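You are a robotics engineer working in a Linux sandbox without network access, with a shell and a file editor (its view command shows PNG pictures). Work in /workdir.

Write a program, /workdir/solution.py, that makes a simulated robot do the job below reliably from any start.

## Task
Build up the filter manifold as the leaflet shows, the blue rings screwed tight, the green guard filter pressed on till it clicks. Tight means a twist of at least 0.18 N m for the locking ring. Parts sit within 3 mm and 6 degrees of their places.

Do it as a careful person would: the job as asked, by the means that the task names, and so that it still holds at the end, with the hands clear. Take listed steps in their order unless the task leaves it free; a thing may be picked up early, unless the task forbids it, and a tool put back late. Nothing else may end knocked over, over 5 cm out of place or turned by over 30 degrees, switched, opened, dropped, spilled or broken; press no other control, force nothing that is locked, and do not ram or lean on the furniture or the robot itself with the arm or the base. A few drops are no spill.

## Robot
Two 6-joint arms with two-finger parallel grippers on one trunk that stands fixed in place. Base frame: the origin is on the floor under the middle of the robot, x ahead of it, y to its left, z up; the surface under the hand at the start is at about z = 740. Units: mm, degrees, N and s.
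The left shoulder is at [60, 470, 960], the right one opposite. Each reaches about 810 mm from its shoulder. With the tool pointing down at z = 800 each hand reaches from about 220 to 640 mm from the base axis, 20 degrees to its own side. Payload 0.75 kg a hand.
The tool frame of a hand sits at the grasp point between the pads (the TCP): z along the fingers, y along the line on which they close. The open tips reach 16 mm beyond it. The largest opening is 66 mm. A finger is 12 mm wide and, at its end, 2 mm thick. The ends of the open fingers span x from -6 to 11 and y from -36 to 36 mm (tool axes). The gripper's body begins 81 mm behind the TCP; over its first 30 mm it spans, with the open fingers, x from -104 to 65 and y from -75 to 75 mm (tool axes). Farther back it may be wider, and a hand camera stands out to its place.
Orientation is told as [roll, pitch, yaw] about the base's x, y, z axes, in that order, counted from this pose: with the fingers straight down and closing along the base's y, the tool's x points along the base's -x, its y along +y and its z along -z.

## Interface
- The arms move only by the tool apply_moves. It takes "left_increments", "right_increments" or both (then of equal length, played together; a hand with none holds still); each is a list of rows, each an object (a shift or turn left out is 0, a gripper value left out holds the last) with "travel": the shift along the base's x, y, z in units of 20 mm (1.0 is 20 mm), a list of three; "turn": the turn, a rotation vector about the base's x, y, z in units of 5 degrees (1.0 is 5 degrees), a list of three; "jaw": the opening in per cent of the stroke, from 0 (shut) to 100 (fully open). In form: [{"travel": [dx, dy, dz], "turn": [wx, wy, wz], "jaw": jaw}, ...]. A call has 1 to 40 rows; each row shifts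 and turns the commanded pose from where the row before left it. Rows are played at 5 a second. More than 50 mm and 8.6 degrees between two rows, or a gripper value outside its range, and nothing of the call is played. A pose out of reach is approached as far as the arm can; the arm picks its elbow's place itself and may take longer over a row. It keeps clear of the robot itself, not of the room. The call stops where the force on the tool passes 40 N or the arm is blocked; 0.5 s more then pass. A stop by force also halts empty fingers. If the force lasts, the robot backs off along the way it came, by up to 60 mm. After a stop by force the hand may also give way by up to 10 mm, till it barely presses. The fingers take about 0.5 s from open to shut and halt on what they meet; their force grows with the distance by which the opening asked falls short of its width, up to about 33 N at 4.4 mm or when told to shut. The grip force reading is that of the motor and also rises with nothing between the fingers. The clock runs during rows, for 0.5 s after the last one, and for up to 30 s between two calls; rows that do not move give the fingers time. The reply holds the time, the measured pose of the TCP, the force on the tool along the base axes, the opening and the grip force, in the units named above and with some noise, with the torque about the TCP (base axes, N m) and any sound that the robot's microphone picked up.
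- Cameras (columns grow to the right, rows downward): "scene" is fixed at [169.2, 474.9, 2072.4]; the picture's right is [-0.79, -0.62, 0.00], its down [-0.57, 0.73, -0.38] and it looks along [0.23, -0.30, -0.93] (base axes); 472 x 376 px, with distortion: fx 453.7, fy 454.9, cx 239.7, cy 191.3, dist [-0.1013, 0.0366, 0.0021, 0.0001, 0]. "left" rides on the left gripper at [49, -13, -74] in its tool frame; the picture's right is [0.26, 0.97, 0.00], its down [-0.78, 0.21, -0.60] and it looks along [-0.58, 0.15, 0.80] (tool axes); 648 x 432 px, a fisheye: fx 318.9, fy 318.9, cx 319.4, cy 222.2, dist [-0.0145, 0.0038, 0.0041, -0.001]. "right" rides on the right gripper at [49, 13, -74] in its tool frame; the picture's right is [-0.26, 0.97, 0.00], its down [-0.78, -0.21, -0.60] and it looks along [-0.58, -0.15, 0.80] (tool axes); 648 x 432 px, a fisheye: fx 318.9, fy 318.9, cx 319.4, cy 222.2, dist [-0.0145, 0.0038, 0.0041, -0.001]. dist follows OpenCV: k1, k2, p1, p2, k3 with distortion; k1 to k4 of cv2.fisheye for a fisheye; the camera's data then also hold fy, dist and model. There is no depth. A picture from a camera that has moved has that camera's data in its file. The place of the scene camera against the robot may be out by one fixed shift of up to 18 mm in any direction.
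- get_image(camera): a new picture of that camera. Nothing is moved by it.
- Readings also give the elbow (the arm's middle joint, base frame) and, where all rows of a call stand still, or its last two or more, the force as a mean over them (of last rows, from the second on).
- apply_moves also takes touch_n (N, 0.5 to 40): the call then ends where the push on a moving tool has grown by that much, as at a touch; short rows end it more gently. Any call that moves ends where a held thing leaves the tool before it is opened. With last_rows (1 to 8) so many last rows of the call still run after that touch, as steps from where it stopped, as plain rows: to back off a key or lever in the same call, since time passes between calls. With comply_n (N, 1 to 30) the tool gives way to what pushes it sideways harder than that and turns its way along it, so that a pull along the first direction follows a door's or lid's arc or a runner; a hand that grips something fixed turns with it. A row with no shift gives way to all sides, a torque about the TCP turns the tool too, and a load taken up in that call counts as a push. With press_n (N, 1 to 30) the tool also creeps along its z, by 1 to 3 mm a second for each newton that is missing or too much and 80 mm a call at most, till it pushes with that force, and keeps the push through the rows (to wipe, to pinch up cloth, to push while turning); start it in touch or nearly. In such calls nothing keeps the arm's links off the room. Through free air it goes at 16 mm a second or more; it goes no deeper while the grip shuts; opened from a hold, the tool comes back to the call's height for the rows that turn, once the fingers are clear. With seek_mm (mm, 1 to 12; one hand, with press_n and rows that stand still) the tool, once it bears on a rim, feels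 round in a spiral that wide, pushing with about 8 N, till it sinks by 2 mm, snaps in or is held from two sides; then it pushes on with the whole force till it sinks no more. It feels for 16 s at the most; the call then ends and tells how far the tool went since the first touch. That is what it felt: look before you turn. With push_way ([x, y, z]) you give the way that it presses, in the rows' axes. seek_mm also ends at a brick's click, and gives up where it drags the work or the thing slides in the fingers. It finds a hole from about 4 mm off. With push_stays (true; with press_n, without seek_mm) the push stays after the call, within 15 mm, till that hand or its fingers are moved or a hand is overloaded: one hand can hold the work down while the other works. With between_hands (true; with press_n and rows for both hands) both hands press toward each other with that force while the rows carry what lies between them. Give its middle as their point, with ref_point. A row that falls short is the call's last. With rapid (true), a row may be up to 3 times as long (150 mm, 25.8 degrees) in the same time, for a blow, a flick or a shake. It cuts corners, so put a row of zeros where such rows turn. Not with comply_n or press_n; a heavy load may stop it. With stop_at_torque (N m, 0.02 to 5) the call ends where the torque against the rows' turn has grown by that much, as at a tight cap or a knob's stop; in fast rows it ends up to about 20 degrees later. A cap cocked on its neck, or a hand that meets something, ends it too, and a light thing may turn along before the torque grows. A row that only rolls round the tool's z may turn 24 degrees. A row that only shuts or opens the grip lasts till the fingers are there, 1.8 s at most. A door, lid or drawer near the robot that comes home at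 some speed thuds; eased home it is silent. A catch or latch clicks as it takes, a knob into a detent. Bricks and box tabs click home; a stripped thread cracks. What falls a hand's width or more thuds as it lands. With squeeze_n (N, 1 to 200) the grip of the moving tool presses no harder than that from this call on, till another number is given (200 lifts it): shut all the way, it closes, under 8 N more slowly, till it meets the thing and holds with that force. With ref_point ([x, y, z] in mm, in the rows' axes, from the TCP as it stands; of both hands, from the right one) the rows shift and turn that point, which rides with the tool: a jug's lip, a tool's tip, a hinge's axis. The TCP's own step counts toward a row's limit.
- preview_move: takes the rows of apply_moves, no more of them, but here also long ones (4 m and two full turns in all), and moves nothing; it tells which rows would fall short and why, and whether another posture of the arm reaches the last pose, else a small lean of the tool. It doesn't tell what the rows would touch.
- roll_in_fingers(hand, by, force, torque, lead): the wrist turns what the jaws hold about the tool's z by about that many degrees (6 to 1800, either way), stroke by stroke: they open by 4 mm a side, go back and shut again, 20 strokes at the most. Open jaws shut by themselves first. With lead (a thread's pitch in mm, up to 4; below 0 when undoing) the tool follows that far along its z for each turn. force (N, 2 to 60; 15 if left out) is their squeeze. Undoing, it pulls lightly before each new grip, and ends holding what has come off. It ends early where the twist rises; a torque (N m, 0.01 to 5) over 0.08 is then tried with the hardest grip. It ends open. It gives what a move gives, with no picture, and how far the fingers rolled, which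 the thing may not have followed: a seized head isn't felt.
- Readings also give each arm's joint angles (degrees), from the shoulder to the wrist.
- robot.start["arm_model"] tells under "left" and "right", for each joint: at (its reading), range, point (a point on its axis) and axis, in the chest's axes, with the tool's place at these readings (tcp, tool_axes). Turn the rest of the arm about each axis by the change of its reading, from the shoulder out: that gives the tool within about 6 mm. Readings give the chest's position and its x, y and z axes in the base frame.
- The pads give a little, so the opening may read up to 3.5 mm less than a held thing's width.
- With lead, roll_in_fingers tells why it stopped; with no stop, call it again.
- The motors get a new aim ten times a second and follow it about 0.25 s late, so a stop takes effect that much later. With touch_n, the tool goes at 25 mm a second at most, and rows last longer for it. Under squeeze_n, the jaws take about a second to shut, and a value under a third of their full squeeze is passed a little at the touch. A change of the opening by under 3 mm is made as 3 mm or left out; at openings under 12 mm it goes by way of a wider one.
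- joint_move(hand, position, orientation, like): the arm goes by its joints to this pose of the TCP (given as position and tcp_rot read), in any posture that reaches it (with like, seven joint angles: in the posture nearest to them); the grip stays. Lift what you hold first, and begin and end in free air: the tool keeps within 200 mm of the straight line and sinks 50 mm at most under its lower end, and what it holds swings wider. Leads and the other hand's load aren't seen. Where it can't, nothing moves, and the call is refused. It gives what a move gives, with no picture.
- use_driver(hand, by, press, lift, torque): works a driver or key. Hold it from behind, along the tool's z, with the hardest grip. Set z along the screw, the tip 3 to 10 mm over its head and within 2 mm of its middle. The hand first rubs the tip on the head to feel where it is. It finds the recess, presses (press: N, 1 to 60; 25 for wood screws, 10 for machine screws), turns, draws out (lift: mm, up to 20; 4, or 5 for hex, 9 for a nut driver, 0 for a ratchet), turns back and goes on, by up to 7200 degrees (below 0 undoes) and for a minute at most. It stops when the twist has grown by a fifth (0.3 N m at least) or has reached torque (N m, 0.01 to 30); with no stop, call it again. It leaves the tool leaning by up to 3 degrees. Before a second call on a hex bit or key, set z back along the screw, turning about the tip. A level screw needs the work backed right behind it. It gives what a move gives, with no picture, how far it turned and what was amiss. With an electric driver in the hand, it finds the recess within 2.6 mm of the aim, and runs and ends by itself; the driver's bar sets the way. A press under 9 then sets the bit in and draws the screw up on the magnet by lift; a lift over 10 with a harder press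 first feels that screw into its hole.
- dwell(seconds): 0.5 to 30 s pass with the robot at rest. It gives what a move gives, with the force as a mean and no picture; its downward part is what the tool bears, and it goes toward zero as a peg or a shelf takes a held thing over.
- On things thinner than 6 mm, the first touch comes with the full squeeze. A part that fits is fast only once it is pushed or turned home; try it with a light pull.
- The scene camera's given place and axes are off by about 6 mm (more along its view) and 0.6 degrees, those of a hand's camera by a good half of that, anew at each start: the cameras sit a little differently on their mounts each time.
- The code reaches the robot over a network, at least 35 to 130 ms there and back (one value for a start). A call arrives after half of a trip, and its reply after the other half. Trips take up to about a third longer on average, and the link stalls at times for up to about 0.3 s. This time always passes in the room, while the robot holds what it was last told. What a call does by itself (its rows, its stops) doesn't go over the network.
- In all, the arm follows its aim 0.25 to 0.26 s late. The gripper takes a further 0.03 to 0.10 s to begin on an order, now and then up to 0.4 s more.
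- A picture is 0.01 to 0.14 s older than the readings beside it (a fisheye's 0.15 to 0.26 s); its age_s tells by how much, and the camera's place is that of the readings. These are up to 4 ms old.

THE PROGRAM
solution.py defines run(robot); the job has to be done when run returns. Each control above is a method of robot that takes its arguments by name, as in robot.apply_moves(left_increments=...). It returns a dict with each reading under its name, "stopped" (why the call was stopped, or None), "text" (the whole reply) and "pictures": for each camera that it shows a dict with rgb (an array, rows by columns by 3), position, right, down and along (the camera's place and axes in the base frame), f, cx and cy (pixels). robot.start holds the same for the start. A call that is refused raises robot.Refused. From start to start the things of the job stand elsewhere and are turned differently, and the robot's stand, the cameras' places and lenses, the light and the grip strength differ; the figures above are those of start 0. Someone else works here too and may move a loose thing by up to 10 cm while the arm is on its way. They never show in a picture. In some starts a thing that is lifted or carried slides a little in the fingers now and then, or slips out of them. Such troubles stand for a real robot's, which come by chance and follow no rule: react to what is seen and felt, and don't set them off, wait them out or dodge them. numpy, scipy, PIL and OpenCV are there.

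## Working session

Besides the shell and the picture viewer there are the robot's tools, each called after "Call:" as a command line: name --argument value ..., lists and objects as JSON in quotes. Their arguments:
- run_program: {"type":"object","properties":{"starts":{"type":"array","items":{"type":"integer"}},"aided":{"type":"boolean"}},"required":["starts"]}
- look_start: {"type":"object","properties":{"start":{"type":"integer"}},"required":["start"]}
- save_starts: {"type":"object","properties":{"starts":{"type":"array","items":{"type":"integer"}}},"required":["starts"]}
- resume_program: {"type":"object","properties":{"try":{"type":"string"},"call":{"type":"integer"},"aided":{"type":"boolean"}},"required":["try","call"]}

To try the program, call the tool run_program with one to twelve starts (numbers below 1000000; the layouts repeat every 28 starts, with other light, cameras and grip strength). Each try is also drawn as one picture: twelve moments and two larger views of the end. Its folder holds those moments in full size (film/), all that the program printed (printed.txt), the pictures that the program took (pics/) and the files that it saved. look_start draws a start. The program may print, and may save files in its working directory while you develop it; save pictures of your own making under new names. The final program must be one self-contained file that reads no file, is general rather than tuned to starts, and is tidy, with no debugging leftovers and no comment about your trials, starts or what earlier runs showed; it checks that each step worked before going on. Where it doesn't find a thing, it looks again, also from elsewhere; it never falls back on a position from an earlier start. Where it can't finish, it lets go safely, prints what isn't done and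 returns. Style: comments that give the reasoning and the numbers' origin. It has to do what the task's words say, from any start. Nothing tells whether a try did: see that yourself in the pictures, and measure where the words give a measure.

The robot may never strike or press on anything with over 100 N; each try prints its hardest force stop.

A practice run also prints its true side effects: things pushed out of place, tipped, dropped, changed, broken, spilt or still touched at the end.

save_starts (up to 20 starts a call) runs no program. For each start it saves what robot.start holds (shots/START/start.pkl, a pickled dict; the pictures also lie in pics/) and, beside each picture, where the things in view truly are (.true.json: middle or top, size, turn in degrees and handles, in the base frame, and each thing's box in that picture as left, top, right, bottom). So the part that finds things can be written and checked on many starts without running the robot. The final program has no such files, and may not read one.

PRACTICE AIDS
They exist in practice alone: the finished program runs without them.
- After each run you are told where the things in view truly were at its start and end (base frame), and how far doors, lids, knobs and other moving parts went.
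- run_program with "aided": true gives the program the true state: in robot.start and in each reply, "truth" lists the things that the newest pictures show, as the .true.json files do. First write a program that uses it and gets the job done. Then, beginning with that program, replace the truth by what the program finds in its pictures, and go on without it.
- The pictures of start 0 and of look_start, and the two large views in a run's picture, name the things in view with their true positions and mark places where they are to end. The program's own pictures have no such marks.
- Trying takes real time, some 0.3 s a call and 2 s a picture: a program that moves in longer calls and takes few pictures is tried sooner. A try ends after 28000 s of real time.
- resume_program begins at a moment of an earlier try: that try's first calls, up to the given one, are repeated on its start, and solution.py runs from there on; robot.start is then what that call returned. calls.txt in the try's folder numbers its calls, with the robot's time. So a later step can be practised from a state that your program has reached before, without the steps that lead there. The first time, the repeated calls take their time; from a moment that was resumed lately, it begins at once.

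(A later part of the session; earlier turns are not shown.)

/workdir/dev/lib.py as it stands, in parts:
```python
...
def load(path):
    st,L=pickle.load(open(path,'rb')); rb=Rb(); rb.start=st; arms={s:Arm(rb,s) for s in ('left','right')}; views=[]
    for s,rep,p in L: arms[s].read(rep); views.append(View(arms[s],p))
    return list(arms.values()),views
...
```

```bash
cd /workdir; cat dev/src/50_plan.py dev/src/60_bench.py dev/src/70_hand.py
```

```text
# ----------------------------------------------------------------------------- planning

PINCH = np.array([3.0, 0, 11])  # the middle between the pads, 5 mm behind the tips (tool frame)
SLANTS = np.arange(-172.5, 181, 7.5) * DEG
TURNS = np.arange(0, 360, 15) * DEG
HOVER = 65.0  # from this far back the hand camera shows a part whole, clear of the fingers

# Where each part is taken: the height of the pinch on its outline, its width there, the
# squeeze (N), and the most that the fingers may slant against its axis when it is fitted.
Grip = collections.namedtuple("Grip", "height width squeeze slant")
GRIPS = {"guard": Grip(24.5, 43.6, 200, 38 * DEG), "bung": Grip(24, 42, 200, 38 * DEG),
         "head": Grip(52, 49.8, 200, 46 * DEG), "frit": Grip(6.5, 35.8, 200, 38 * DEG),
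         "funnel": Grip(45, 42.6, 200, 46 * DEG), "ring": Grip(10, 58.2, 200, 46 * DEG),
         "lid": Grip(19, 13.4, 200, 46 * DEG)}

# The gripper's body as seen by the other hand (tool frame): rails, the two cameras, the wrist.
BODY = [((-32, 32), (-75, 75), (-115, -81)), ((-107, -30), (-26, 26), (-140, -85)),
        ((30, 68), (-32, 32), (-110, -70)), ((-38, 38), (-42, 42), (-230, -115))]
ROBOT = [box((-230, 182), (-600, 600), (760, 835)), box((-40, 135), (395, 545), (835, 990)),
         box((-40, 135), (-545, -395), (835, 990))]


def opening(kind):
    return min(66.0, GRIPS[kind].width + 18)


@functools.lru_cache(None)
def hand_points(width):
    """Points on the hand, and the extra room (mm) that each asks for: more far from the tips."""
    points = []
    for z in (16.1, 10, 3, -5, -14, -24, -34, -44, -52, -66):
        x0, x1, y0, y1 = (np.interp(-z, -FINGER[[0, 1, 3, 4], 0], FINGER[[0, 1, 3, 4], k]) for k in range(1, 5))
        across = np.linspace(x0, x1, int((x1 - x0) / 11) + 2)
        points += [box(across, side * (width / 2 + np.array([y0, y1])), [z]) for side in (-1, 1)]
    for solid in BODY:
        grid = box(*(np.linspace(low, high, int((high - low) / 24) + 2) for low, high in solid))
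        points.append(grid[np.isclose(grid[..., None], solid).any((1, 2))])
    points = np.vstack(points)
    return points, np.interp(-points[:, 2], (0, 70), (0, 7))


def room(X, spare, obstacles, most=30.0):
    """The least gap between each set of points (..., n, 3) and the bench or the obstacles."""
    flat = X.reshape(-1, 3)
    gaps, low, high = flat[:, 2] - TABLE + 4, flat.min(0), flat.max(0)  # the bench is well known
    for obstacle in obstacles:
        skin = obstacle.skin
        near_low, near_high = skin.min(0) - most - 8, skin.max(0) + most + 8
        if (near_low < high).all() and (near_high > low).all():
            near = np.flatnonzero(flat[:, 2] < near_high[2])
            for k in (0, 1):
                near = near[(flat[near, k] > near_low[k]) & (flat[near, k] < near_high[k])]
            gaps[near] = np.minimum(gaps[near], obstacle.gap(flat[near]))
    return np.minimum((gaps.reshape(X.shape[:-1]) - spare).min(-1), most)


def hand_room(p, R, width, obstacles, load=None):
    """The gap round the hand in these poses, with the points of a load (tool frame)."""
    points, spare = hand_points(round(width))
    if load is not None:
        points, spare = np.vstack([points, load]), np.r_[spare, np.zeros(len(load))]
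    return room(p[..., None, :] + points @ np.swapaxes(R, -1, -2), spare, obstacles)


def strain(q):
    """How awkward a posture is: near the joints' ends, or far from those of the calibration."""
    margin = np.minimum(q - LOWEST, HIGHEST - q) / DEG
    return ((np.maximum(0, 1 - margin / 14) ** 2).sum(-1) * 2
            + (q[..., 3] / (70 * DEG)) ** 2 + (q[..., 5] / (120 * DEG)) ** 2)


def pose_costs(arm, p, R, width, obstacles, rise=45.0):
    """What it costs to work in these tool poses; infinite where the hand can't get in and out.

    The open hand comes and goes along its fingers, the laden one from `rise` mm above."""
    back = R[..., 2]
    ways = np.stack([p, p - HOVER * back, p + UP * rise, p - 0.4 * HOVER * back, p + UP * rise / 2])
    costs = strain(arm.joints(ways[:3], np.stack([R] * 3))).max(0)
    good = np.isfinite(costs) & (back[..., 2] < -np.cos(63 * DEG))
    costs[~good] = np.inf
    if good.any():
        gap = hand_room(ways[:, good], R[good], width, obstacles, None).min(0)
        costs[good] += np.where(gap > 0.5, 24 / (np.abs(gap) + 1) ** 1.3, np.inf) + 4 * (1 + back[good][:, 2]) ** 2
    return costs


def grasp_poses(thing, slant=SLANTS[:, None], turn=TURNS):
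    """Tool poses that pinch the thing across its axis, slanted against it and turned about it."""
    R = frame_of(thing.axis) @ about(2, turn) @ about(1, -slant) @ DOWN
    return thing.foot + thing.axis * GRIPS[thing.kind].height - R @ PINCH, R


def grasp_costs(arm, thing, obstacles, rise=45.0):
    """Costs by slant and turn."""
    return pose_costs(arm, *grasp_poses(thing), opening(thing.kind), obstacles, rise)


def route(arm, goal, width, obstacles, load=None):
    """Joint waypoints to the goal: straight if that is clear, else with the shoulder raised between."""
    best, most = None, -np.inf
    ends = np.array([arm.q, goal])
    at_ends = hand_room(*arm.tool(ends), width, obstacles, load)
    for first, second in sorted(itertools.product((0, 7, 14, 24, 36), repeat=2), key=sum):
        way = np.array([ends[0], *(ends - np.outer((first, second), np.eye(6)[1]) * DEG), ends[1]])
        q = np.vstack([np.linspace(a, b, int(np.abs(b - a).max() / (2.5 * DEG)) + 2)
                       for a, b in zip(way, way[1:])])
        p, R = arm.tool(q)
        # The arm cuts corners and trails by up to 20 mm; near the ends there may be less room.
        wanted = np.minimum(22, (at_ends - 1 + 0.15 * np.linalg.norm(p[:, None] - p[[0, -1]], axis=2)).min(1))
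        margin = (hand_room(p, R, width, obstacles, load) - wanted).min()
        if margin > most:
            best, most = [b for a, b in zip(way, way[1:]) if np.abs(b - a).max() > 1e-6], margin
        if margin >= 0:
            break
    if most < -12:
        raise Trouble("no clear way for the %s arm" % arm.side)
    return best or [goal]


def vantage(arm, point, distance, obstacles, shunned=(), load=None):
    """(cost, joints) of the best pose to see the point from, unlike the shunned eyes."""
    R = about(2, TURNS) @ about(1, -np.arange(-15, 50, 10)[:, None] * DEG) @ DOWN
    way = R @ unit(np.array([0, 0, 80.0]) - arm.lens)  # just below the fingertips in the picture
    eye = point - way * distance
    p = eye - R @ arm.lens
    q = arm.joints(p, R)
    costs = np.nan_to_num(strain(q) + 0.4 * np.abs(q - arm.q).sum(-1), nan=np.inf)
    for other in shunned:
        costs += 6 * np.maximum(0, 1 - angle(way, unit(point - other)) / (40 * DEG))
    good = np.isfinite(costs)
    if good.any():
        sight = point - way[good][:, None] * np.arange(45, distance, 8)[:, None]
        costs[good] += (np.where(hand_room(p[good], R[good], 66, obstacles, load) > 18, 0, np.inf)
                        + 0.3 * np.maximum(0, 18 - room(sight, 0, obstacles)))
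    best = np.unravel_index(costs.argmin(), costs.shape)
    return costs[best], q[best]
# ----------------------------------------------------------------------------- the bench

STEPS = ("guard", "bung", "head", "frit", "funnel", "ring", "lid")  # the leaflet's order
COUNTS = {kind: 1 if kind == "guard" else 3 for kind in STEPS}

# Poses of the left hand (the right one mirrors them) for the first look round: x, y, z, and
# heading, tilt and roll in degrees. They cover the arm's side, high enough for an arm that is
# not yet calibrated, and differ enough to tell the errors of its joints apart.
SURVEY = [(280, 430, 980, 0, -8, 0), (440, 440, 980, 0, 0, 0), (590, 410, 980, -10, 12, 0),
          (560, 140, 970, -20, 22, 0), (430, 130, 970, -25, 0, 0), (280, 130, 980, -15, -8, 0),
          (430, 290, 940, -95, 15, 0), (470, 130, 920, -42, 42, 0), (470, 150, 950, -40, 22, -70),
          (400, 260, 940, 45, 15, 0)]
REST = (250, 500, 1040, 0, 0, 0)  # out of the other arm's way and sight


def posture(arm, x, y, z, heading, tilt, roll):
    R = about(2, arm.sign * heading * DEG) @ about(1, -tilt * DEG) @ DOWN @ about(2, arm.sign * roll * DEG)
    return arm.joints(np.array([x, arm.sign * y, z], float), R)


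class Bench:
    """What is known of the work place, and the looking that keeps it up to date."""

    def __init__(self, robot):
        self.robot = robot
        self.arms = [Arm(robot, "left"), Arm(robot, "right")]
        self.solids, self.walls = [], [Block(corners) for corners in ROBOT]
        self.stacks, self.loose = [], []  # each stack: its cup or nipple, then what sits on it
        self.origin, self.frame = None, None
        self.working = None  # the arm that is away from its rest

    def things(self, *but):
        """Everything on the bench that can hide something."""
        return [thing for thing in self.solids + self.loose + sum(self.stacks, []) if thing not in but]

    def obstacles(self, *but):
        return self.things(*but) + self.walls

    def missing(self):
        known = collections.Counter(thing.kind for thing in self.loose + sum(self.stacks, []))
        return {kind: count - known[kind] for kind, count in COUNTS.items() if known[kind] < count}

    def cells(self):
        grid = box(np.arange(BENCH_X[0] + 30, 370, CELL), np.arange(BENCH_Y[0] + 30, BENCH_Y[1], CELL), [20])
        return self.origin + grid @ self.frame.T

    def look(self, arm):
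        return View(arm, self.robot.get_image(camera=arm.side)["pictures"][arm.side])

    def travel(self, arm, goal, jaw=None):
        """Take the arm to these joints round everything known, the other arm resting meanwhile."""
        if self.working not in (arm, None):
            self.rest()
        self.working = arm
        load = None if arm.load is None else arm.load.skin
        way = route(arm, goal, max(arm.width, jaw or 0), self.obstacles(), load)
        if arm.follow([(q, 40) for q in way], jaw):
            raise Trouble("the %s arm was stopped: %s" % (arm.side, arm.reply["stopped"]))

    def rest(self):
        if self.working is not None:
            self.travel(self.working, posture(self.working, *REST), jaw=66)
            self.working = None

    def view_from(self, point, distance, shunned=(), arms=None):
        """A picture of the point by the arm that gets it best, from another side than those shunned."""
        offers = [(*vantage(arm, point, distance, self.obstacles(), [view.eye for view in shunned]), arm)
                  for arm in arms or self.arms]
        cost, q, arm = min(offers, key=lambda offer: offer[0] + 2 * (offer[2] is not self.working))
        if not np.isfinite(cost):
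            raise Trouble("no pose shows that place")
        self.travel(arm, q, jaw=66)
        return self.look(arm)

    def survey(self):
        """Look round with both hands; calibrate the arms; find the fixtures and the parts."""
        views, (left, right) = [], self.arms
        right.follow([(posture(right, *REST), 45)])
        for arm in self.arms:
            for pose in SURVEY:
                arm.follow([(posture(arm, *pose), 45)])
                views.append(self.look(arm))
            place_camera(arm, views[-len(SURVEY):])
            if arm is left:
                arm.follow([(posture(arm, *REST), 45)])
        self.working = right
        self.understand(views)
        for arm, y in ((right, -130), (right, -20), (left, 20), (left, 130)):
            views.append(self.view_from(self.origin + self.frame @ (0, y, 60), 190, views[20:][-1:], [arm]))
        self.calibrate(views, common_spots(views))
        self.search(views, self.cells())
        return views

    def understand(self, views):
        pairs = common_spots(views)
        calibrate_roughly(self.arms, views, pairs)
        seats = find_manifold(views, box(np.arange(300, 650, CELL), np.arange(-270, 400, CELL), [TABLE + 50]))
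        if seats is None:
            raise Trouble("the manifold was not found")
        self.stacks = [[seat] for seat in seats]
        for seat in seats:
            refit(seat, views, seats, spread=(3, 3, 1), tilt=0.001)
        self.lay_out(views, pairs)
        self.search(views, self.cells(), thorough=False)
        self.calibrate(views, pairs)

    def lay_out(self, views, pairs):
        cups = np.array([stack[0].foot for stack in self.stacks[:3]])
        along = unit((cups[2] - cups[0]) * (1, 1, 0))
        self.origin, self.frame = np.r_[cups.mean(0)[:2], TABLE], np.array([np.cross(along, UP), along, UP]).T
        solids, walls = fixtures(self.origin, self.frame)
        self.solids = solids + [find_leaflet(views, pairs)]
        self.walls = walls + [Block(corners) for corners in ROBOT]

    def calibrate(self, views, pairs):
        marks = [stack[0] for stack in self.stacks] + [
            thing for thing in self.loose
            if thing.kind != "head" and thing.axis[2] > 0.999 and abs(thing.foot[2] - TABLE) < 2]
        for mark in marks:
            mark.axis = UP
        calibrate_finely(views, pairs, marks, self.things())
        self.lay_out(views, pairs)
        for thing in self.loose:
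            if thing not in marks:
                refit(thing, views, self.things(), spread=(3, 3, 3), tilt=0.1)

    def search(self, views, cells, thorough=True):
        """Look in these pictures and squares for the parts whose place isn't known.

        The likely poses are tried first: standing, then any rest, then leaning on something."""
        for stage in range(3 if thorough else 1):
            for coloured in (True, False):
                kinds = [kind for kind in self.missing() if (kind in COLOURS) == coloured]
                busy = busy_cells(cells, views, self.things()) if kinds and not coloured else []
                found = []
                for kind in kinds:
                    shape = SHAPES[kind]
                    poses = shape.poses([[0], shape.rests[1:], np.radians([25, 120, 150])][stage])
                    places = busy if not coloured else [
                        place for place in blob_places(kind, views)
                        if np.linalg.norm(cells - place, axis=1).min() < CELL
                        and all(thing.gap(place) > 5 for thing in self.loose if thing.kind == kind)]
                    found += candidates(kind, poses, places, views, 8)
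                    if kind == "frit" and stage == 0:
                        posts = self.origin + box([FRIT_STAND], np.arange(-90, 91, CELL), [POST]) @ self.frame.T
                        found += candidates(kind, [(UP, POST + shape.middle)], posts, views, 4)
                self.accept(found, views, tilt=0.1 if stage else 0.02)

    def accept(self, found, views, tilt):
        for thing in found:
            refit(thing, views, self.things(), spread=(10, 10, 3), tilt=tilt)
        for thing in sorted(found, key=lambda thing: -thing.score):
            if (thing.score > SURE and thing.kind in self.missing()
                    and not any(clash(thing, other) for other in self.things())):
                self.loose.append(thing)
# ----------------------------------------------------------------------------- handling

def carried(arm):
    """The part in the fingers, in the room's frame."""
    p, R = arm.tool()
    return Thing(arm.load.kind, p + R @ arm.load.foot, R @ arm.load.axis)


def hold(arm, thing):
    p, R = arm.tool()
    arm.load = Thing(thing.kind, (thing.foot - p) @ R, thing.axis @ R)


def glide(arm, p, R, step=6.0, jaw=None, **options):
    """Go straight to this tool pose, `step` mm a row."""
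    p0, R0 = arm.tool()
    shares = np.linspace(0, 1, int(np.linalg.norm(p - p0) / 30) + 2)[1:, None]
    way = arm.joints(p0 + shares * (p - p0), spin(shares * spin_between(R0, R)) @ R0, slack=6 * DEG)
    return arm.follow([(q, step) for q in way], jaw, **options)


def trailing(arm, point):
    """How far the command has to be below a point of the tool before that sinks."""
    p, R = arm.tool()
    p1, R1 = arm.tool(arm.q + np.sign(arm.joints(p - UP, R, slack=1) - arm.q) * friction(arm.q))
    return (p + R @ point - p1 - R1 @ point)[2]


def steer(arm, point, goal, within, dip=2.0):
    """Sink onto the goal in small steps, putting the sideways error right on the way.

    The joints stick and slip, so each step lands 0.6 mm off; the last few millimetres are
    only taken once a step happened to land well. Gives whether that came about."""
    for _ in range(24):
        off = goal - arm.at(point)
        say(arm, off, point)
        lined_up = np.linalg.norm(off[:2]) < within
        slack = max(0.0, trailing(arm, point) + arm.ahead(point)[2] - 2)
        if off[2] > dip:
            rise = UP * (off[2] + 5 + trailing(arm, point) - arm.ahead(point)[2]) / 2
            arm.nudge(rise, rise, 0 * UP, *[-UP * trailing(arm, point)] * 2)
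        elif off[2] > -1.2 and lined_up:
            return True
        else:
            side = arm.sideways()
            across = sum(0.7 * (off @ way) * way * (abs(off @ way) > within / 2) for way in (side, np.cross(side, UP)))
            down = np.clip(-0.7 * off[2], 1, 4) + slack if lined_up or off[2] < -3 else 0
            arm.nudge(across - UP * down)
    return False


def load_on(arm, point):
    """About the force (N) with which the tool bears down: it yields a millimetre to the newton."""
    return -arm.ahead(point)[2] - trailing(arm, point)


def sink(arm, point, goal, force=4.0):
    """Go down till the point is at the goal's height or is held up; gives how far it stays above."""
    for _ in range(40):
        off = goal - arm.at(point)
        say(arm, off, point)
        if off[2] > -0.5 or load_on(arm, point) > force:
            break
        arm.nudge(off * (0.3, 0.3, 0) - UP * np.clip(-0.5 * off[2], 2, 4))
    return arm.at(point)[2] - goal[2]


def press(arm, point, goal, R, force):
    """Push straight down at the goal: each joint is told to go as much further as it will yield."""
    q = arm.joints(goal - R @ point, R, slack=1)
    p1, R1 = arm.tool(q + np.eye(6) * 1e-4)
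    torques = -force * (p1 + R1 @ point - goal)[:, 2] / 1e-4 / 1000
    return arm.aim(q + torques / STIFFNESS + np.clip(torques / 1.0, -1, 1) * friction(q), 4)


def grip(arm, jaw, squeeze=200):
    arm.call([{"jaw": float(np.clip(jaw / 0.66, 0, 100))}], squeeze_n=squeeze)
```

```bash
cd /workdir; for f in build.py d_run.py d_state.py x_common.py t_x.py vs.py lib.py t_a.py; do echo "#### $f"; cat dev/$f; done
```

```text
#### build.py
"""build.py main.py [checkpoint.pkl] | build.py final"""
import sys,glob,base64,zlib,pickle
D='/workdir/dev/'
parts=[open(f).read() for f in sorted(glob.glob(D+'src/[0-9]*.py'))]
if sys.argv[1]!='final':
    state=''
    if len(sys.argv)>2:
        raw=open(sys.argv[2],'rb').read(); state=base64.b64encode(zlib.compress(raw)).decode(); print('call',pickle.loads(raw)[0])
    parts+=[f'STATE={state!r}',open(D+'d_state.py').read(),open(D+'d_run.py').read(),open(D+sys.argv[1]).read()]
open('/workdir/solution.py','w').write('\n\n'.join(p.rstrip('\n')+'\n' for p in parts))
#### d_run.py
np.set_printoptions(precision=1,suppress=True,linewidth=200)
class Proxy:
    def __init__(s,robot,n=0): s.r=robot; s.n=n; s.start=robot.start; s.Refused=robot.Refused; s.t=0
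    def __getattr__(s,k):
        f=getattr(s.r,k)
        def g(**kw):
            rep=f(**kw); s.n+=1; s.t=rep.get('time',s.t); return rep
        return g
def checkpoint(B,name):
    B.arms[0].read(B.robot.dwell(seconds=0.5)); pickle.dump((B.robot.n,dump(B)),open(f'ck_{name}.pkl','wb')); print('CHECK',name,B.robot.n,'t',B.robot.t,'cpu %.0f'%time.process_time())
def begin(robot):
    if STATE:
        n,D=pickle.loads(zlib.decompress(base64.b64decode(STATE))); return restore(Bench(Proxy(robot,n)),D)
    return Bench(Proxy(robot))
def draw(v,things=(),others=(),s=2):
    im=cv2.resize(v.rgb[...,::-1],None,fx=s,fy=s,interpolation=cv2.INTER_CUBIC)
    for t in things:
        m=v.match(t,list(things)+list(others),2)
        if m:
            for u in v.project(m[0]): cv2.circle(im,tuple(np.round(((u+.5)*s-.5)*16).astype(int)),12,(0,255,255) if t.kind not in('lid','frit','funnel') else (255,0,255),-1,shift=4)
    return im[::-1,::-1].copy()
def shot(B,v,things,name):
    cv2.imwrite(f'v{B.robot.n:04d}_{name}.jpg',draw(v,things,B.things()))
    pickle.dump(dict(side=v.arm.side,rgb=cv2.imencode('.png',v.rgb)[1],d={k:x for k,x in v.__dict__.items() if k not in('arm','rgb','free','smooth','grain')},things=[(t.kind,t.foot,t.axis) for t in things]),open(f'v{B.robot.n:04d}_{name}.pkl','wb'))
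def tell(arm,tag=''):
    r=arm.reply; s=arm.side; txt=r['text']; i=txt.find('time:')
    print('  ',tag,'p',arm.tool()[0],'F',np.array(r[s+'_contact_force']),'T',r[s+'_ft_torque'],'w',arm.width,r[s+'_gripper_force'],r['stopped'],{k:v for k,v in r.items() if not k.startswith(('left','right','chest','text','time','pictures','stopped','truth'))},txt[:i].replace('\n',' ')[:400])
def rel(arm,d):
    s=arm.sideways(); return np.array([d@np.cross(s,UP),d@s,d[2]])
def say(arm,off,point): print('(%.1f %.1f %.1f|%.0f)'%(*rel(arm,-off),load_on(arm,point)),end='')
#### d_state.py
import pickle,time,base64,zlib
def dump(B):
    T=lambda t:(t.kind,t.foot,t.axis,{k:v for k,v in t.__dict__.items() if k not in('shape',)})
    return dict(arms=[{k:(T(v) if isinstance(v,Thing) else v) for k,v in a.__dict__.items() if k not in('robot','reply')} for a in B.arms],solids=[b.corners for b in B.solids],walls=[b.corners for b in B.walls],
        stacks=[[T(t) for t in s] for s in B.stacks],loose=[T(t) for t in B.loose],origin=B.origin,frame=B.frame,working=None if B.working is None else B.arms.index(B.working))
def restore(B,D):
    def T(e):
        t=Thing(*e[:3]); t.__dict__.update(e[3]); return t
    for a,d in zip(B.arms,D['arms']):
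        a.__dict__.update(d)
        if a.load is not None: a.load=T(a.load)
    B.solids=[Block(c) for c in D['solids']]; B.walls=[Block(c) for c in D['walls']]; B.stacks=[[T(t) for t in s] for s in D['stacks']]; B.loose=[T(t) for t in D['loose']]
    B.origin,B.frame=D['origin'],D['frame']; B.working=None if D['working'] is None else B.arms[D['working']]
    return B
#### x_common.py
def choose(B,thing,seat,arm,rise=45.):
    a=grasp_costs(arm,thing,B.obstacles(thing)); goal=Thing(thing.kind,seat)
    b=grasp_costs(arm,goal,B.obstacles(thing),rise); b[np.abs(SLANTS)>GRIPS[thing.kind].slant]=np.inf
    i=(a.min(1)+b.min(1)+(SLANTS/(30*DEG))**2).argmin(); print(thing.kind,thing.foot,arm.side,'slant',SLANTS[i]/DEG,'turn',TURNS[a[i].argmin()]/DEG,TURNS[b[i].argmin()]/DEG,a[i].min(),b[i].min())
    return SLANTS[i],TURNS[a[i].argmin()],TURNS[b[i].argmin()]
def rel(arm,d):
    s=arm.sideways(); return np.array([d@np.cross(s,UP),d@s,d[2]])
def pick(B,arm,thing,slant,turn):
    p,R=grasp_poses(thing,slant,turn)
    B.travel(arm,arm.joints(p-HOVER*R[:,2],R),jaw=opening(thing.kind))
    v=B.look(arm); f0=thing.foot.copy(); fit(thing,[v],B.things(),spread=(4,4,.5),tilt=.01,reaches=(6,4,2,2)); print('  hover fit',thing.foot-f0,'%.2f'%thing.score); shot(B,v,[thing],thing.kind+'_hover')
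    p,R=grasp_poses(thing,slant,turn); goal=p+R@PINCH
    glide(arm,p+UP*9,R,step=10,rest=False); print('  pick',end=''); steer(arm,PINCH,goal+UP*.5,1.5)
    grip(arm,0,GRIPS[thing.kind].squeeze); print(' shut',rel(arm,arm.at(PINCH)-goal),arm.width)
    hold(arm,thing); arm.load.foot[1]-= (arm.load.foot+arm.load.axis*GRIPS[thing.kind].height)[1]; B.loose.remove(thing)
    p,R=arm.tool(); glide(arm,p+UP*45,R,step=10); inspect(B,arm)
def inspect(B,arm,name='held'):
    v=B.look(arm); t=carried(arm); old=arm.load
    fit(t,[v],(),spread=(3,.5,3),tilt=(.02,.15,.02),frame=arm.tool()[1],reaches=(8,5,3,2,2)); hold(arm,t)
    print('  in hand',name,': foot',arm.load.foot,'d',arm.load.foot-old.foot,'axis d',(arm.load.axis-old.axis)/DEG,'%.2f'%t.score,'w',arm.width); shot(B,v,[t],t.kind+'_'+name); return v
def over(arm,foot,turn=None):
    t=carried(arm); p,R=arm.tool(); R=spin(np.cross(t.axis,UP))@R
    return foot-R@arm.load.foot,R
def bring(B,arm,stack,seat,turn,depth):
    y=grasp_poses(Thing('ring',seat),0.,turn)[1][:,1]; turn=np.arctan2(y[1],y[0])-np.pi/2
    a=arm.load.axis; yy=unit(np.array([0,1.,0])-a*a[1]); Rl=np.array([np.cross(yy,a),yy,a]); R=about(2,turn)@Rl
    p=seat-R@arm.load.foot
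    B.travel(arm,arm.joints(p+UP*(depth+28),R)); v=inspect(B,arm,'over')
    top=stack[-1]; f0=top.foot.copy(); c=Thing(top.kind,top.foot,top.axis); fit(c,[v],B.things(top)+[carried(arm)],spread=(1.5,1.5,.3),tilt=.001,reaches=(4,3,2)); print('  target d',c.foot-f0,'%.2f'%c.score)
    shot(B,v,[carried(arm),c],'target'); seat=seat+(c.foot-f0)*(1,1,0)
    p,R=over(arm,seat+UP*(depth+12)); glide(arm,p,R,step=5,rest=False)
    return seat
def enter(arm,seat,depth,clear=3.,tol=.6,spiral=True):
    f=arm.load.foot; rim=seat+UP*depth
    print('  steer',end=''); steer(arm,f,rim+UP*2,tol,dip=1.5); print('\n  sink',end='')
    if sink(arm,f,rim-UP*clear)<.5: print(' in'); return True
    print('\n   spiral',end=''); c=np.zeros(3); off=(rim-arm.at(f))*(1,1,0)
    for k in range(24*spiral):
        a=k*np.pi/2.6; n=off+(1.5+.25*k)*np.array([np.cos(a),np.sin(a),0]); arm.nudge(n-c); c=n; say(arm,rim-arm.at(f),f)
        if (arm.at(f)-rim)[2]<-clear: arm.nudge(off-c); print(' in'); return True
    print(' blocked'); return False
def release(B,arm,stack,seat):
    arm.aim(arm.q,8)
    t=carried(arm); print('  relaxed foot-seat',t.foot-seat,'axis',t.axis/DEG); grip(arm,opening(t.kind)); arm.load=None; print('  opened',arm.tool()[0])
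    p,R=arm.tool(); glide(arm,p-R[:,2]*HOVER,R,step=10); v=B.look(arm); t.axis=UP
    fit(t,[v],B.things(),spread=(1,1,6),tilt=.05,reaches=(6,4,2,2)); print('  placed foot-seat',t.foot-seat,'axis',t.axis/DEG,'%.2f'%t.score); stack.append(t); shot(B,v,stack,t.kind+'_placed')
def nearest(B,kind,xy): return min([t for t in B.loose if t.kind==kind],key=lambda t:np.linalg.norm(t.foot[:2]-xy))
def push(arm,seat,forces):
    f=arm.load.foot; R=arm.tool()[1]; xy=arm.at(f)[:2]
    for n in forces:
        here=arm.at(f); press(arm,f,np.r_[xy,max(seat[2],here[2]-10)],R,n); r=arm.reply; txt=r['text']
        print('  push',n,rel(arm,arm.at(f)-seat),'F',rel(arm,np.array(r[arm.side+'_contact_force'])),'axis',rel(arm,carried(arm).axis)[:2]/DEG,txt[:txt.find('time:')].replace('\n',' ')[:100],{k:v for k,v in r.items() if not k.startswith(('left','right','chest','text','time','pictures','stop','truth'))})
        if r['stopped']: break
#### t_x.py
def choose(B,thing,seat,arm,rise=45.):
    a=grasp_costs(arm,thing,B.obstacles(thing)); goal=Thing(thing.kind,seat)
    b=grasp_costs(arm,goal,B.obstacles(thing),rise); b[np.abs(SLANTS)>GRIPS[thing.kind].slant]=np.inf
    i=(a.min(1)+b.min(1)+(SLANTS/(30*DEG))**2).argmin(); print(thing.kind,thing.foot,arm.side,'slant',SLANTS[i]/DEG,'turn',TURNS[a[i].argmin()]/DEG,TURNS[b[i].argmin()]/DEG,a[i].min(),b[i].min())
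    return SLANTS[i],TURNS[a[i].argmin()],TURNS[b[i].argmin()]
def rel(arm,d):
    s=arm.sideways(); return np.array([d@np.cross(s,UP),d@s,d[2]])
def pick(B,arm,thing,slant,turn):
    p,R=grasp_poses(thing,slant,turn)
    B.travel(arm,arm.joints(p-HOVER*R[:,2],R),jaw=opening(thing.kind))
    v=B.look(arm); f0=thing.foot.copy(); fit(thing,[v],B.things(),spread=(4,4,.5),tilt=.01,reaches=(6,4,2,2)); print('  hover fit',thing.foot-f0,'%.2f'%thing.score); shot(B,v,[thing],thing.kind+'_hover')
    p,R=grasp_poses(thing,slant,turn); goal=p+R@PINCH
    glide(arm,p+UP*9,R,step=10,rest=False); print('  pick',end=''); steer(arm,PINCH,goal+UP*.5,1.5)
    grip(arm,0,GRIPS[thing.kind].squeeze); print(' shut',rel(arm,arm.at(PINCH)-goal),arm.width)
    hold(arm,thing); arm.load.foot[1]-= (arm.load.foot+arm.load.axis*GRIPS[thing.kind].height)[1]; B.loose.remove(thing)
    p,R=arm.tool(); glide(arm,p+UP*45,R,step=10); inspect(B,arm)
def inspect(B,arm,name='held'):
    v=B.look(arm); t=carried(arm); old=arm.load
    fit(t,[v],(),spread=(3,.5,3),tilt=(.02,.15,.02),frame=arm.tool()[1],reaches=(8,5,3,2,2)); hold(arm,t)
    print('  in hand',name,': foot',arm.load.foot,'d',arm.load.foot-old.foot,'axis d',(arm.load.axis-old.axis)/DEG,'%.2f'%t.score,'w',arm.width); shot(B,v,[t],t.kind+'_'+name); return v
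def over(arm,foot,turn=None):
    t=carried(arm); p,R=arm.tool(); R=spin(np.cross(t.axis,UP))@R
    return foot-R@arm.load.foot,R
def bring(B,arm,stack,seat,turn,depth):
    y=grasp_poses(Thing('ring',seat),0.,turn)[1][:,1]; turn=np.arctan2(y[1],y[0])-np.pi/2
    a=arm.load.axis; yy=unit(np.array([0,1.,0])-a*a[1]); Rl=np.array([np.cross(yy,a),yy,a]); R=about(2,turn)@Rl
    p=seat-R@arm.load.foot
    B.travel(arm,arm.joints(p+UP*(depth+28),R)); v=inspect(B,arm,'over')
    top=stack[-1]; f0=top.foot.copy(); c=Thing(top.kind,top.foot,top.axis); fit(c,[v],B.things(top)+[carried(arm)],spread=(1.5,1.5,.3),tilt=.001,reaches=(4,3,2)); print('  target d',c.foot-f0,'%.2f'%c.score)
    shot(B,v,[carried(arm),c],'target'); seat=seat+(c.foot-f0)*(1,1,0)
    p,R=over(arm,seat+UP*(depth+12)); glide(arm,p,R,step=5,rest=False)
    return seat
def enter(arm,seat,depth,clear=3.,tol=.6,spiral=True):
    f=arm.load.foot; rim=seat+UP*depth
    print('  steer',end=''); steer(arm,f,rim+UP*2,tol,dip=1.5); print('\n  sink',end='')
    if sink(arm,f,rim-UP*clear)<.5: print(' in'); return True
    print('\n   spiral',end=''); c=np.zeros(3); off=(rim-arm.at(f))*(1,1,0)
    for k in range(24*spiral):
        a=k*np.pi/2.6; n=off+(1.5+.25*k)*np.array([np.cos(a),np.sin(a),0]); arm.nudge(n-c); c=n; say(arm,rim-arm.at(f),f)
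        if (arm.at(f)-rim)[2]<-clear: arm.nudge(off-c); print(' in'); return True
    print(' blocked'); return False
def release(B,arm,stack,seat):
    arm.aim(arm.q,8)
    t=carried(arm); print('  relaxed foot-seat',t.foot-seat,'axis',t.axis/DEG); grip(arm,opening(t.kind)); arm.load=None; print('  opened',arm.tool()[0])
    p,R=arm.tool(); glide(arm,p-R[:,2]*HOVER,R,step=10); v=B.look(arm); t.axis=UP
    fit(t,[v],B.things(),spread=(1,1,6),tilt=.05,reaches=(6,4,2,2)); print('  placed foot-seat',t.foot-seat,'axis',t.axis/DEG,'%.2f'%t.score); stack.append(t); shot(B,v,stack,t.kind+'_placed')
def nearest(B,kind,xy): return min([t for t in B.loose if t.kind==kind],key=lambda t:np.linalg.norm(t.foot[:2]-xy))
def push(arm,seat,forces):
    f=arm.load.foot; R=arm.tool()[1]; xy=arm.at(f)[:2]
    for n in forces:
        here=arm.at(f); press(arm,f,np.r_[xy,max(seat[2],here[2]-10)],R,n); r=arm.reply; txt=r['text']
        print('  push',n,rel(arm,arm.at(f)-seat),'F',rel(arm,np.array(r[arm.side+'_contact_force'])),'axis',rel(arm,carried(arm).axis)[:2]/DEG,txt[:txt.find('time:')].replace('\n',' ')[:100],{k:v for k,v in r.items() if not k.startswith(('left','right','chest','text','time','pictures','stop','truth'))})
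        if r['stopped']: break
def run(robot):
    B=begin(robot); L,Rt=B.arms
    b=nearest(B,'bung',(346,271)); st=B.stacks[1]; seat=st[0].foot+UP*46
    GRIPS['bung']=GRIPS['bung']._replace(squeeze=20,height=24)
    s,t1,t2=choose(B,b,seat,L); pick(B,L,b,s,t1); seat=bring(B,L,st,seat,t2,15.3)
    if enter(L,seat,15.3,tol=1.2): push(L,seat,(3,6,9,12))
    release(B,L,st,seat); st[1].foot=seat.copy(); st[1].axis=UP
    b=nearest(B,'head',(528,48)); seat=st[1].foot+UP*(28-30)
    s,t1,t2=choose(B,b,seat,L,60); pick(B,L,b,s,t1); seat=bring(B,L,st,seat,t2,30)
    if enter(L,seat,30): sink(L,L.load.foot,seat); push(L,seat,(6,12,18,21))
    release(B,L,st,seat); checkpoint(B,'head')
    b=nearest(B,'frit',(364,95)); seat=st[2].foot+st[2].axis*62.5
    s,t1,t2=choose(B,b,seat,L,50); pick(B,L,b,s,t1); seat=bring(B,L,st,seat,t2,3.5)
    enter(L,seat,3.5,clear=3.5,spiral=False)
    inspect(B,L,'pushed'); release(B,L,st,seat); checkpoint(B,'frit')
    b=nearest(B,'funnel',(615,-9)); seat=st[2].foot+st[2].axis*66
    s,t1,t2=choose(B,b,seat,Rt); pick(B,Rt,b,s,t1); seat=bring(B,Rt,st,seat,t2,2.5)
    enter(Rt,seat,2.5,clear=4,spiral=False)
    inspect(B,Rt,'pushed'); release(B,Rt,st,seat); checkpoint(B,'funnel')
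    b=nearest(B,'ring',(430,322)); seat=st[4].foot+UP*(2.5-14)
    s,t1,t2=choose(B,b,seat,L,110); pick(B,L,b,s,t1); seat=bring(B,L,st,seat,t2,73.5); checkpoint(B,'ring_over')
    if enter(L,seat,59.5,clear=4): sink(L,L.load.foot,seat)
    inspect(B,L,'down'); checkpoint(B,'ring_down')
#### vs.py
import sys,glob,cv2,numpy as np
d=sys.argv[1]; fs=[f for f in sorted(glob.glob(f'/workdir/runs/{d}*/v*.jpg')) if len(sys.argv)<3 or any(a in f for a in sys.argv[2].split(','))]
if len(sys.argv)>3: fs=eval('fs['+sys.argv[3]+']')
ims=[]
for f in fs:
    im=cv2.imread(f)[200:864,290:1010]; im=cv2.resize(im,None,fx=.6,fy=.6,interpolation=cv2.INTER_AREA); cv2.putText(im,f.split('/')[-1][1:-4],(3,14),0,.5,(0,255,0),1); ims.append(im)
n=min(4,len(ims)); ims+=[ims[0]*0]*(-len(ims)%n); cv2.imwrite('/tmp/a.png',np.vstack([np.hstack(ims[i:i+n]) for i in range(0,len(ims),n)]))
#### lib.py
import glob,pickle,time,sys,json,os
sys.path.insert(0,'/workdir/dev')
for f in sorted(glob.glob('/workdir/dev/src/[0-9]*.py')): exec(compile(open(f).read(),f,'exec'))
np.set_printoptions(precision=2,suppress=True,linewidth=200)
class Rb: pass
def load(path):
    st,L=pickle.load(open(path,'rb')); rb=Rb(); rb.start=st; arms={s:Arm(rb,s) for s in ('left','right')}; views=[]
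    for s,rep,p in L: arms[s].read(rep); views.append(View(arms[s],p))
    return list(arms.values()),views
def truth(k):
    T={}
    for f in glob.glob(f'/workdir/shots/{k%28}/pics/*.true.json'):
        for e in json.load(open(f))['things']: T[tuple(e['centre'])]=e
    return [(e['name'].split()[-1].replace('disc','frit'),np.array(e['centre']),e.get('tilt')) for e in T.values()]
def draw(v,things=(),s=1,blocks=(),flip=True):
    im=cv2.resize(v.rgb[...,::-1],None,fx=s,fy=s,interpolation=cv2.INTER_CUBIC)
    def dots(U,col):
        for u in U: cv2.circle(im,tuple(np.round(((u+.5)*s-.5)*16).astype(int)),10,col,-1,shift=4)
    for t in things:
        m=v.match(t,list(things)+list(blocks),2)
        if m: dots(v.project(m[0]),(0,255,255) if t.kind not in('lid','frit','funnel') else (255,0,255))
    for b in blocks:
        c=b.corners; on=np.abs(c@b.planes[:,:3].T+b.planes[:,3])<.05
        for i in range(len(c)):
            for j in range(i):
                if (on[i]&on[j]).sum()>=2:
                    X=np.linspace(c[i],c[j],int(np.linalg.norm(c[i]-c[j])/3)+2); X=X[v.shows(X)]; dots(v.project(X),(0,255,0))
    return im[::-1,::-1].copy() if flip else im
def sheet(ims,n,path='/tmp/a.png'):
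    ims=list(ims); ims+=[ims[0]*0]*(-len(ims)%n); cv2.imwrite(path,np.vstack([np.hstack(ims[i:i+n]) for i in range(0,len(ims),n)]))
def loadcal(k,name='cal'):
    arms,views=load(f'/workdir/runs/011_start{k}/log.pkl'); E,S=pickle.load(open(f'/tmp/{name}{k}.pkl','rb'))[:2]
    for a,(e,x) in zip(arms,E): a.error,a.expected=e,x
    for v,s in zip(views,S): v.slack=s; v.place()
    return arms,views
exec(open('/workdir/dev/d_state.py').read())
#### t_a.py
import os,socket
def run(robot):
    print(os.cpu_count(),socket.gethostname(),os.getcwd(),os.path.exists('/workdir/dev'),cv2.getNumThreads())
    B=begin(robot); LOG=[]; look=B.look
    def look2(arm):
        pic=B.robot.get_image(camera=arm.side)['pictures'][arm.side]; LOG.append((arm.side,arm.reply,pic)); return View(arm,pic)
    B.look=look2
    views=B.survey()
    pickle.dump((robot.start,LOG),open('log.pkl','wb'))
    print(B.missing(),B.origin); checkpoint(B,'survey')
```

```bash
cd /workdir; ls runs/028_start0 | head -70; cat runs/028_start0/printed.txt | tail -30; ls runs/028_start0/film; du -sh runs; df -h . | tail -1
```

```text
calls.txt
ck_frit.pkl
ck_funnel.pkl
ck_head.pkl
ck_ring_down.pkl
ck_ring_over.pkl
film
film.png
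pics
printed.txt
solution.py
v0054_bung_hover.jpg
v0054_bung_hover.pkl
v0060_bung_held.jpg
v0060_bung_held.pkl
v0062_bung_over.jpg
v0062_bung_over.pkl
v0062_target.jpg
v0062_target.pkl
v0089_bung_placed.jpg
v0089_bung_placed.pkl
v0091_head_hover.jpg
v0091_head_hover.pkl
v0098_head_held.jpg
v0098_head_held.pkl
v0100_head_over.jpg
v0100_head_over.pkl
v0100_target.jpg
v0100_target.pkl
v0129_head_placed.jpg
v0129_head_placed.pkl
v0132_frit_hover.jpg
v0132_frit_hover.pkl
v0138_frit_held.jpg
v0138_frit_held.pkl
v0140_frit_over.jpg
v0140_frit_over.pkl
v0140_target.jpg
v0140_target.pkl
v0153_frit_pushed.jpg
v0153_frit_pushed.pkl
v0157_frit_placed.jpg
v0157_frit_placed.pkl
v0161_funnel_hover.jpg
v0161_funnel_hover.pkl
v0168_funnel_held.jpg
v0168_funnel_held.pkl
v0170_funnel_over.jpg
v0170_funnel_over.pkl
v0170_target.jpg
v0170_target.pkl
v0180_funnel_pushed.jpg
v0180_funnel_pushed.pkl
v0184_funnel_placed.jpg
v0184_funnel_placed.pkl
v0188_ring_hover.jpg
v0188_ring_hover.pkl
v0194_ring_held.jpg
v0194_ring_held.pkl
v0196_ring_over.jpg
v0196_ring_over.pkl
v0196_target.jpg
v0196_target.pkl
v0239_ring_down.jpg
v0239_ring_down.pkl
  in hand pushed : foot [ 5.9  0.2 15.8] d [0.4 0.2 0.5] axis d [ 1.8  0.1 -0. ] 0.49 w 34.2
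  relaxed foot-seat [ 0.9 -0.4  3.9] axis [-2.9  2.8 57.2]
  opened [494.   89.6 867.4]
  placed foot-seat [ 0.1 -0.5 -0.9] axis [-0.3  1.  57.3] 0.82
CHECK frit 158 t 246.2 cpu 3
funnel [613.4 -15.3 739.5] right slant 45.0 turn 59.99999999999999 59.99999999999999 3.011418681149629 0.654746753997751
  hover fit [-0.3  0.9  0.7] 0.53
  pick(-1.2 -3.0 3.2|1)(-0.2 -2.3 1.1|1)(-0.0 -0.3 1.2|1)(-0.2 0.1 0.0|1) shut [ 0.4 -0.  -0.7] 41.8
  in hand held : foot [34.4 -0.4 43.1] d [ 0.1 -0.5  0.8] axis d [-0.3 -0.3  0.3] 0.66 w 41.8
  in hand over : foot [34.4 -0.4 43. ] d [ 0.  -0.  -0.1] axis d [ 0.1  0.3 -0.1] 0.67 w 41.8
  target d [ 0.2 -0.7  0.3] 0.67
  steer(0.5 0.3 8.3|-2)(-0.1 -0.0 4.3|-2)(0.2 -0.1 0.7|-3)
  sink(0.2 -0.1 6.7|-3)(0.3 -0.6 4.2|-2)(0.0 -0.6 1.7|-2)(0.9 -0.8 1.8|-0)(1.4 -0.7 2.0|2)(2.4 -0.5 1.7|4)(2.9 -0.5 1.6|6)
   spiral blocked
  in hand pushed : foot [35.4 -0.2 42.5] d [ 1.   0.2 -0.5] axis d [-1.   0.1  1. ] 0.64 w 41.8
  relaxed foot-seat [ 1.3  0.7 -0.2] axis [ 0.1  0.4 57.3]
  opened [487.4  87.2 906.6]
  placed foot-seat [ 1.7  0.6 -0.5] axis [-0.5  0.1 57.3] 0.66
CHECK funnel 185 t 281.9 cpu 3
ring [432.4 320.  740.3] left slant 7.499999999999999 turn 345.0 330.0 1.2859077567897532 1.625765926058996
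  hover fit [-0.1  0.6 -0. ] 0.70
  pick(-0.0 -1.0 8.5|-3)(0.5 0.5 3.1|-3)(1.2 0.3 0.0|0) shut [2.4 1.4 0.8] 57.6
  in hand held : foot [ 7.1  0.3 20.8] d [ 0.1  0.3 -0.6] axis d [-0.3  0.1  0. ] 0.52 w 57.6
  in hand over : foot [ 7.3  0.  20.8] d [ 0.2 -0.3 -0. ] axis d [ 0.1 -0.1 -0. ] 0.53 w 57.6
  target d [-0.8  0.5  0.2] 0.74
CHECK ring_over 198 t 304.6 cpu 4
  steer(-1.9 -0.9 25.0|0)(-0.5 0.3 25.0|4)(-0.3 0.7 21.4|-14)(0.8 0.8 8.5|-11)(-0.4 0.5 -4.9|-11)(0.8 0.3 -1.8|-7)(0.4 0.3 -3.6|-9)(-0.3 0.5 -4.3|-9)(-1.1 0.7 -7.8|-13)(1.8 0.8 0.9|-4)(1.9 1.0 0.7|-4)(0.3 1.1 0.8|-4)(0.2 1.1 0.9|-4)(0.4 1.0 0.8|-4)(-0.4 0.9 0.6|-4)(-0.4 0.9 0.6|-4)(-0.7 0.8 0.6|-4)(-0.7 0.7 0.6|-4)(-0.7 0.7 0.6|-4)(-0.7 0.5 0.7|-4)(-0.8 -2.6 0.9|-4)(-1.1 -4.5 0.9|-4)(-0.3 -0.9 0.8|-4)(-0.2 -0.5 0.8|-4)
  sink(-0.2 -0.5 6.8|-4)(0.0 -0.5 6.6|-1)(1.6 -0.5 6.3|2)(0.7 0.1 0.9|-0)(0.6 0.0 -0.8|0) in
(0.6 0.0 54.7|0)(0.5 0.3 51.4|1)(0.5 0.3 47.7|1)(0.8 -0.0 42.5|-0)(-0.3 0.2 37.7|-1)(-0.2 0.0 34.9|0)(-0.6 0.1 31.3|1)(-0.9 0.1 25.2|-1)(-0.1 -0.2 23.1|0)(-0.2 -0.0 19.1|1)(-0.4 -0.3 14.2|-0)(-0.0 -0.3 11.0|0)(-0.1 -1.0 8.1|1)(1.8 -0.4 8.2|6)  in hand down : foot [ 7.7  0.3 20. ] d [ 0.4  0.2 -0.8] axis d [-1.9  0.3  0.3] 0.30 w 57.6
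CHECK ring_down 240 t 341.2 cpu 4
00_92s.png
01_130s.png
02_146s.png
03_154s.png
04_171s.png
05_192s.png
06_215s.png
07_242s.png
08_269s.png
09_287s.png
10_320s.png
11_341s.png
529M	runs
/dev/vda        252G  2.1G   80G   3% /
```

View /workdir/start0/pics/000_scene.png

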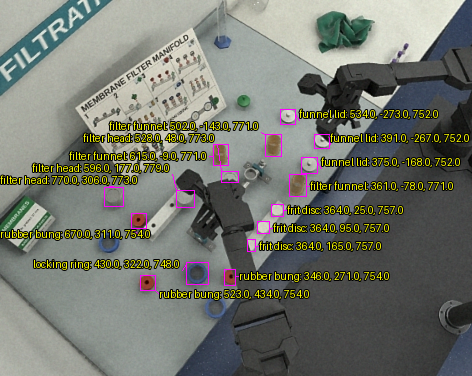

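```bash
cd /workdir; python3 - <<'E'
import cv2,pickle,numpy as np
ims=[]
for n in ['v0188_ring_hover','v0194_ring_held','v0196_ring_over','v0239_ring_down']:
    d=pickle.load(open(f'runs/028_start0/{n}.pkl','rb')); im=cv2.imdecode(d['rgb'],1)[::-1,::-1,::-1]
    ims.append(cv2.resize(im[100:400,170:480],None,fx=2.4,fy=2.4,interpolation=cv2.INTER_CUBIC))
cv2.imwrite('/tmp/a.png',np.vstack([np.hstack(ims[:2]),np.hstack(ims[2:])]))
E
```

```text
(no output)
```

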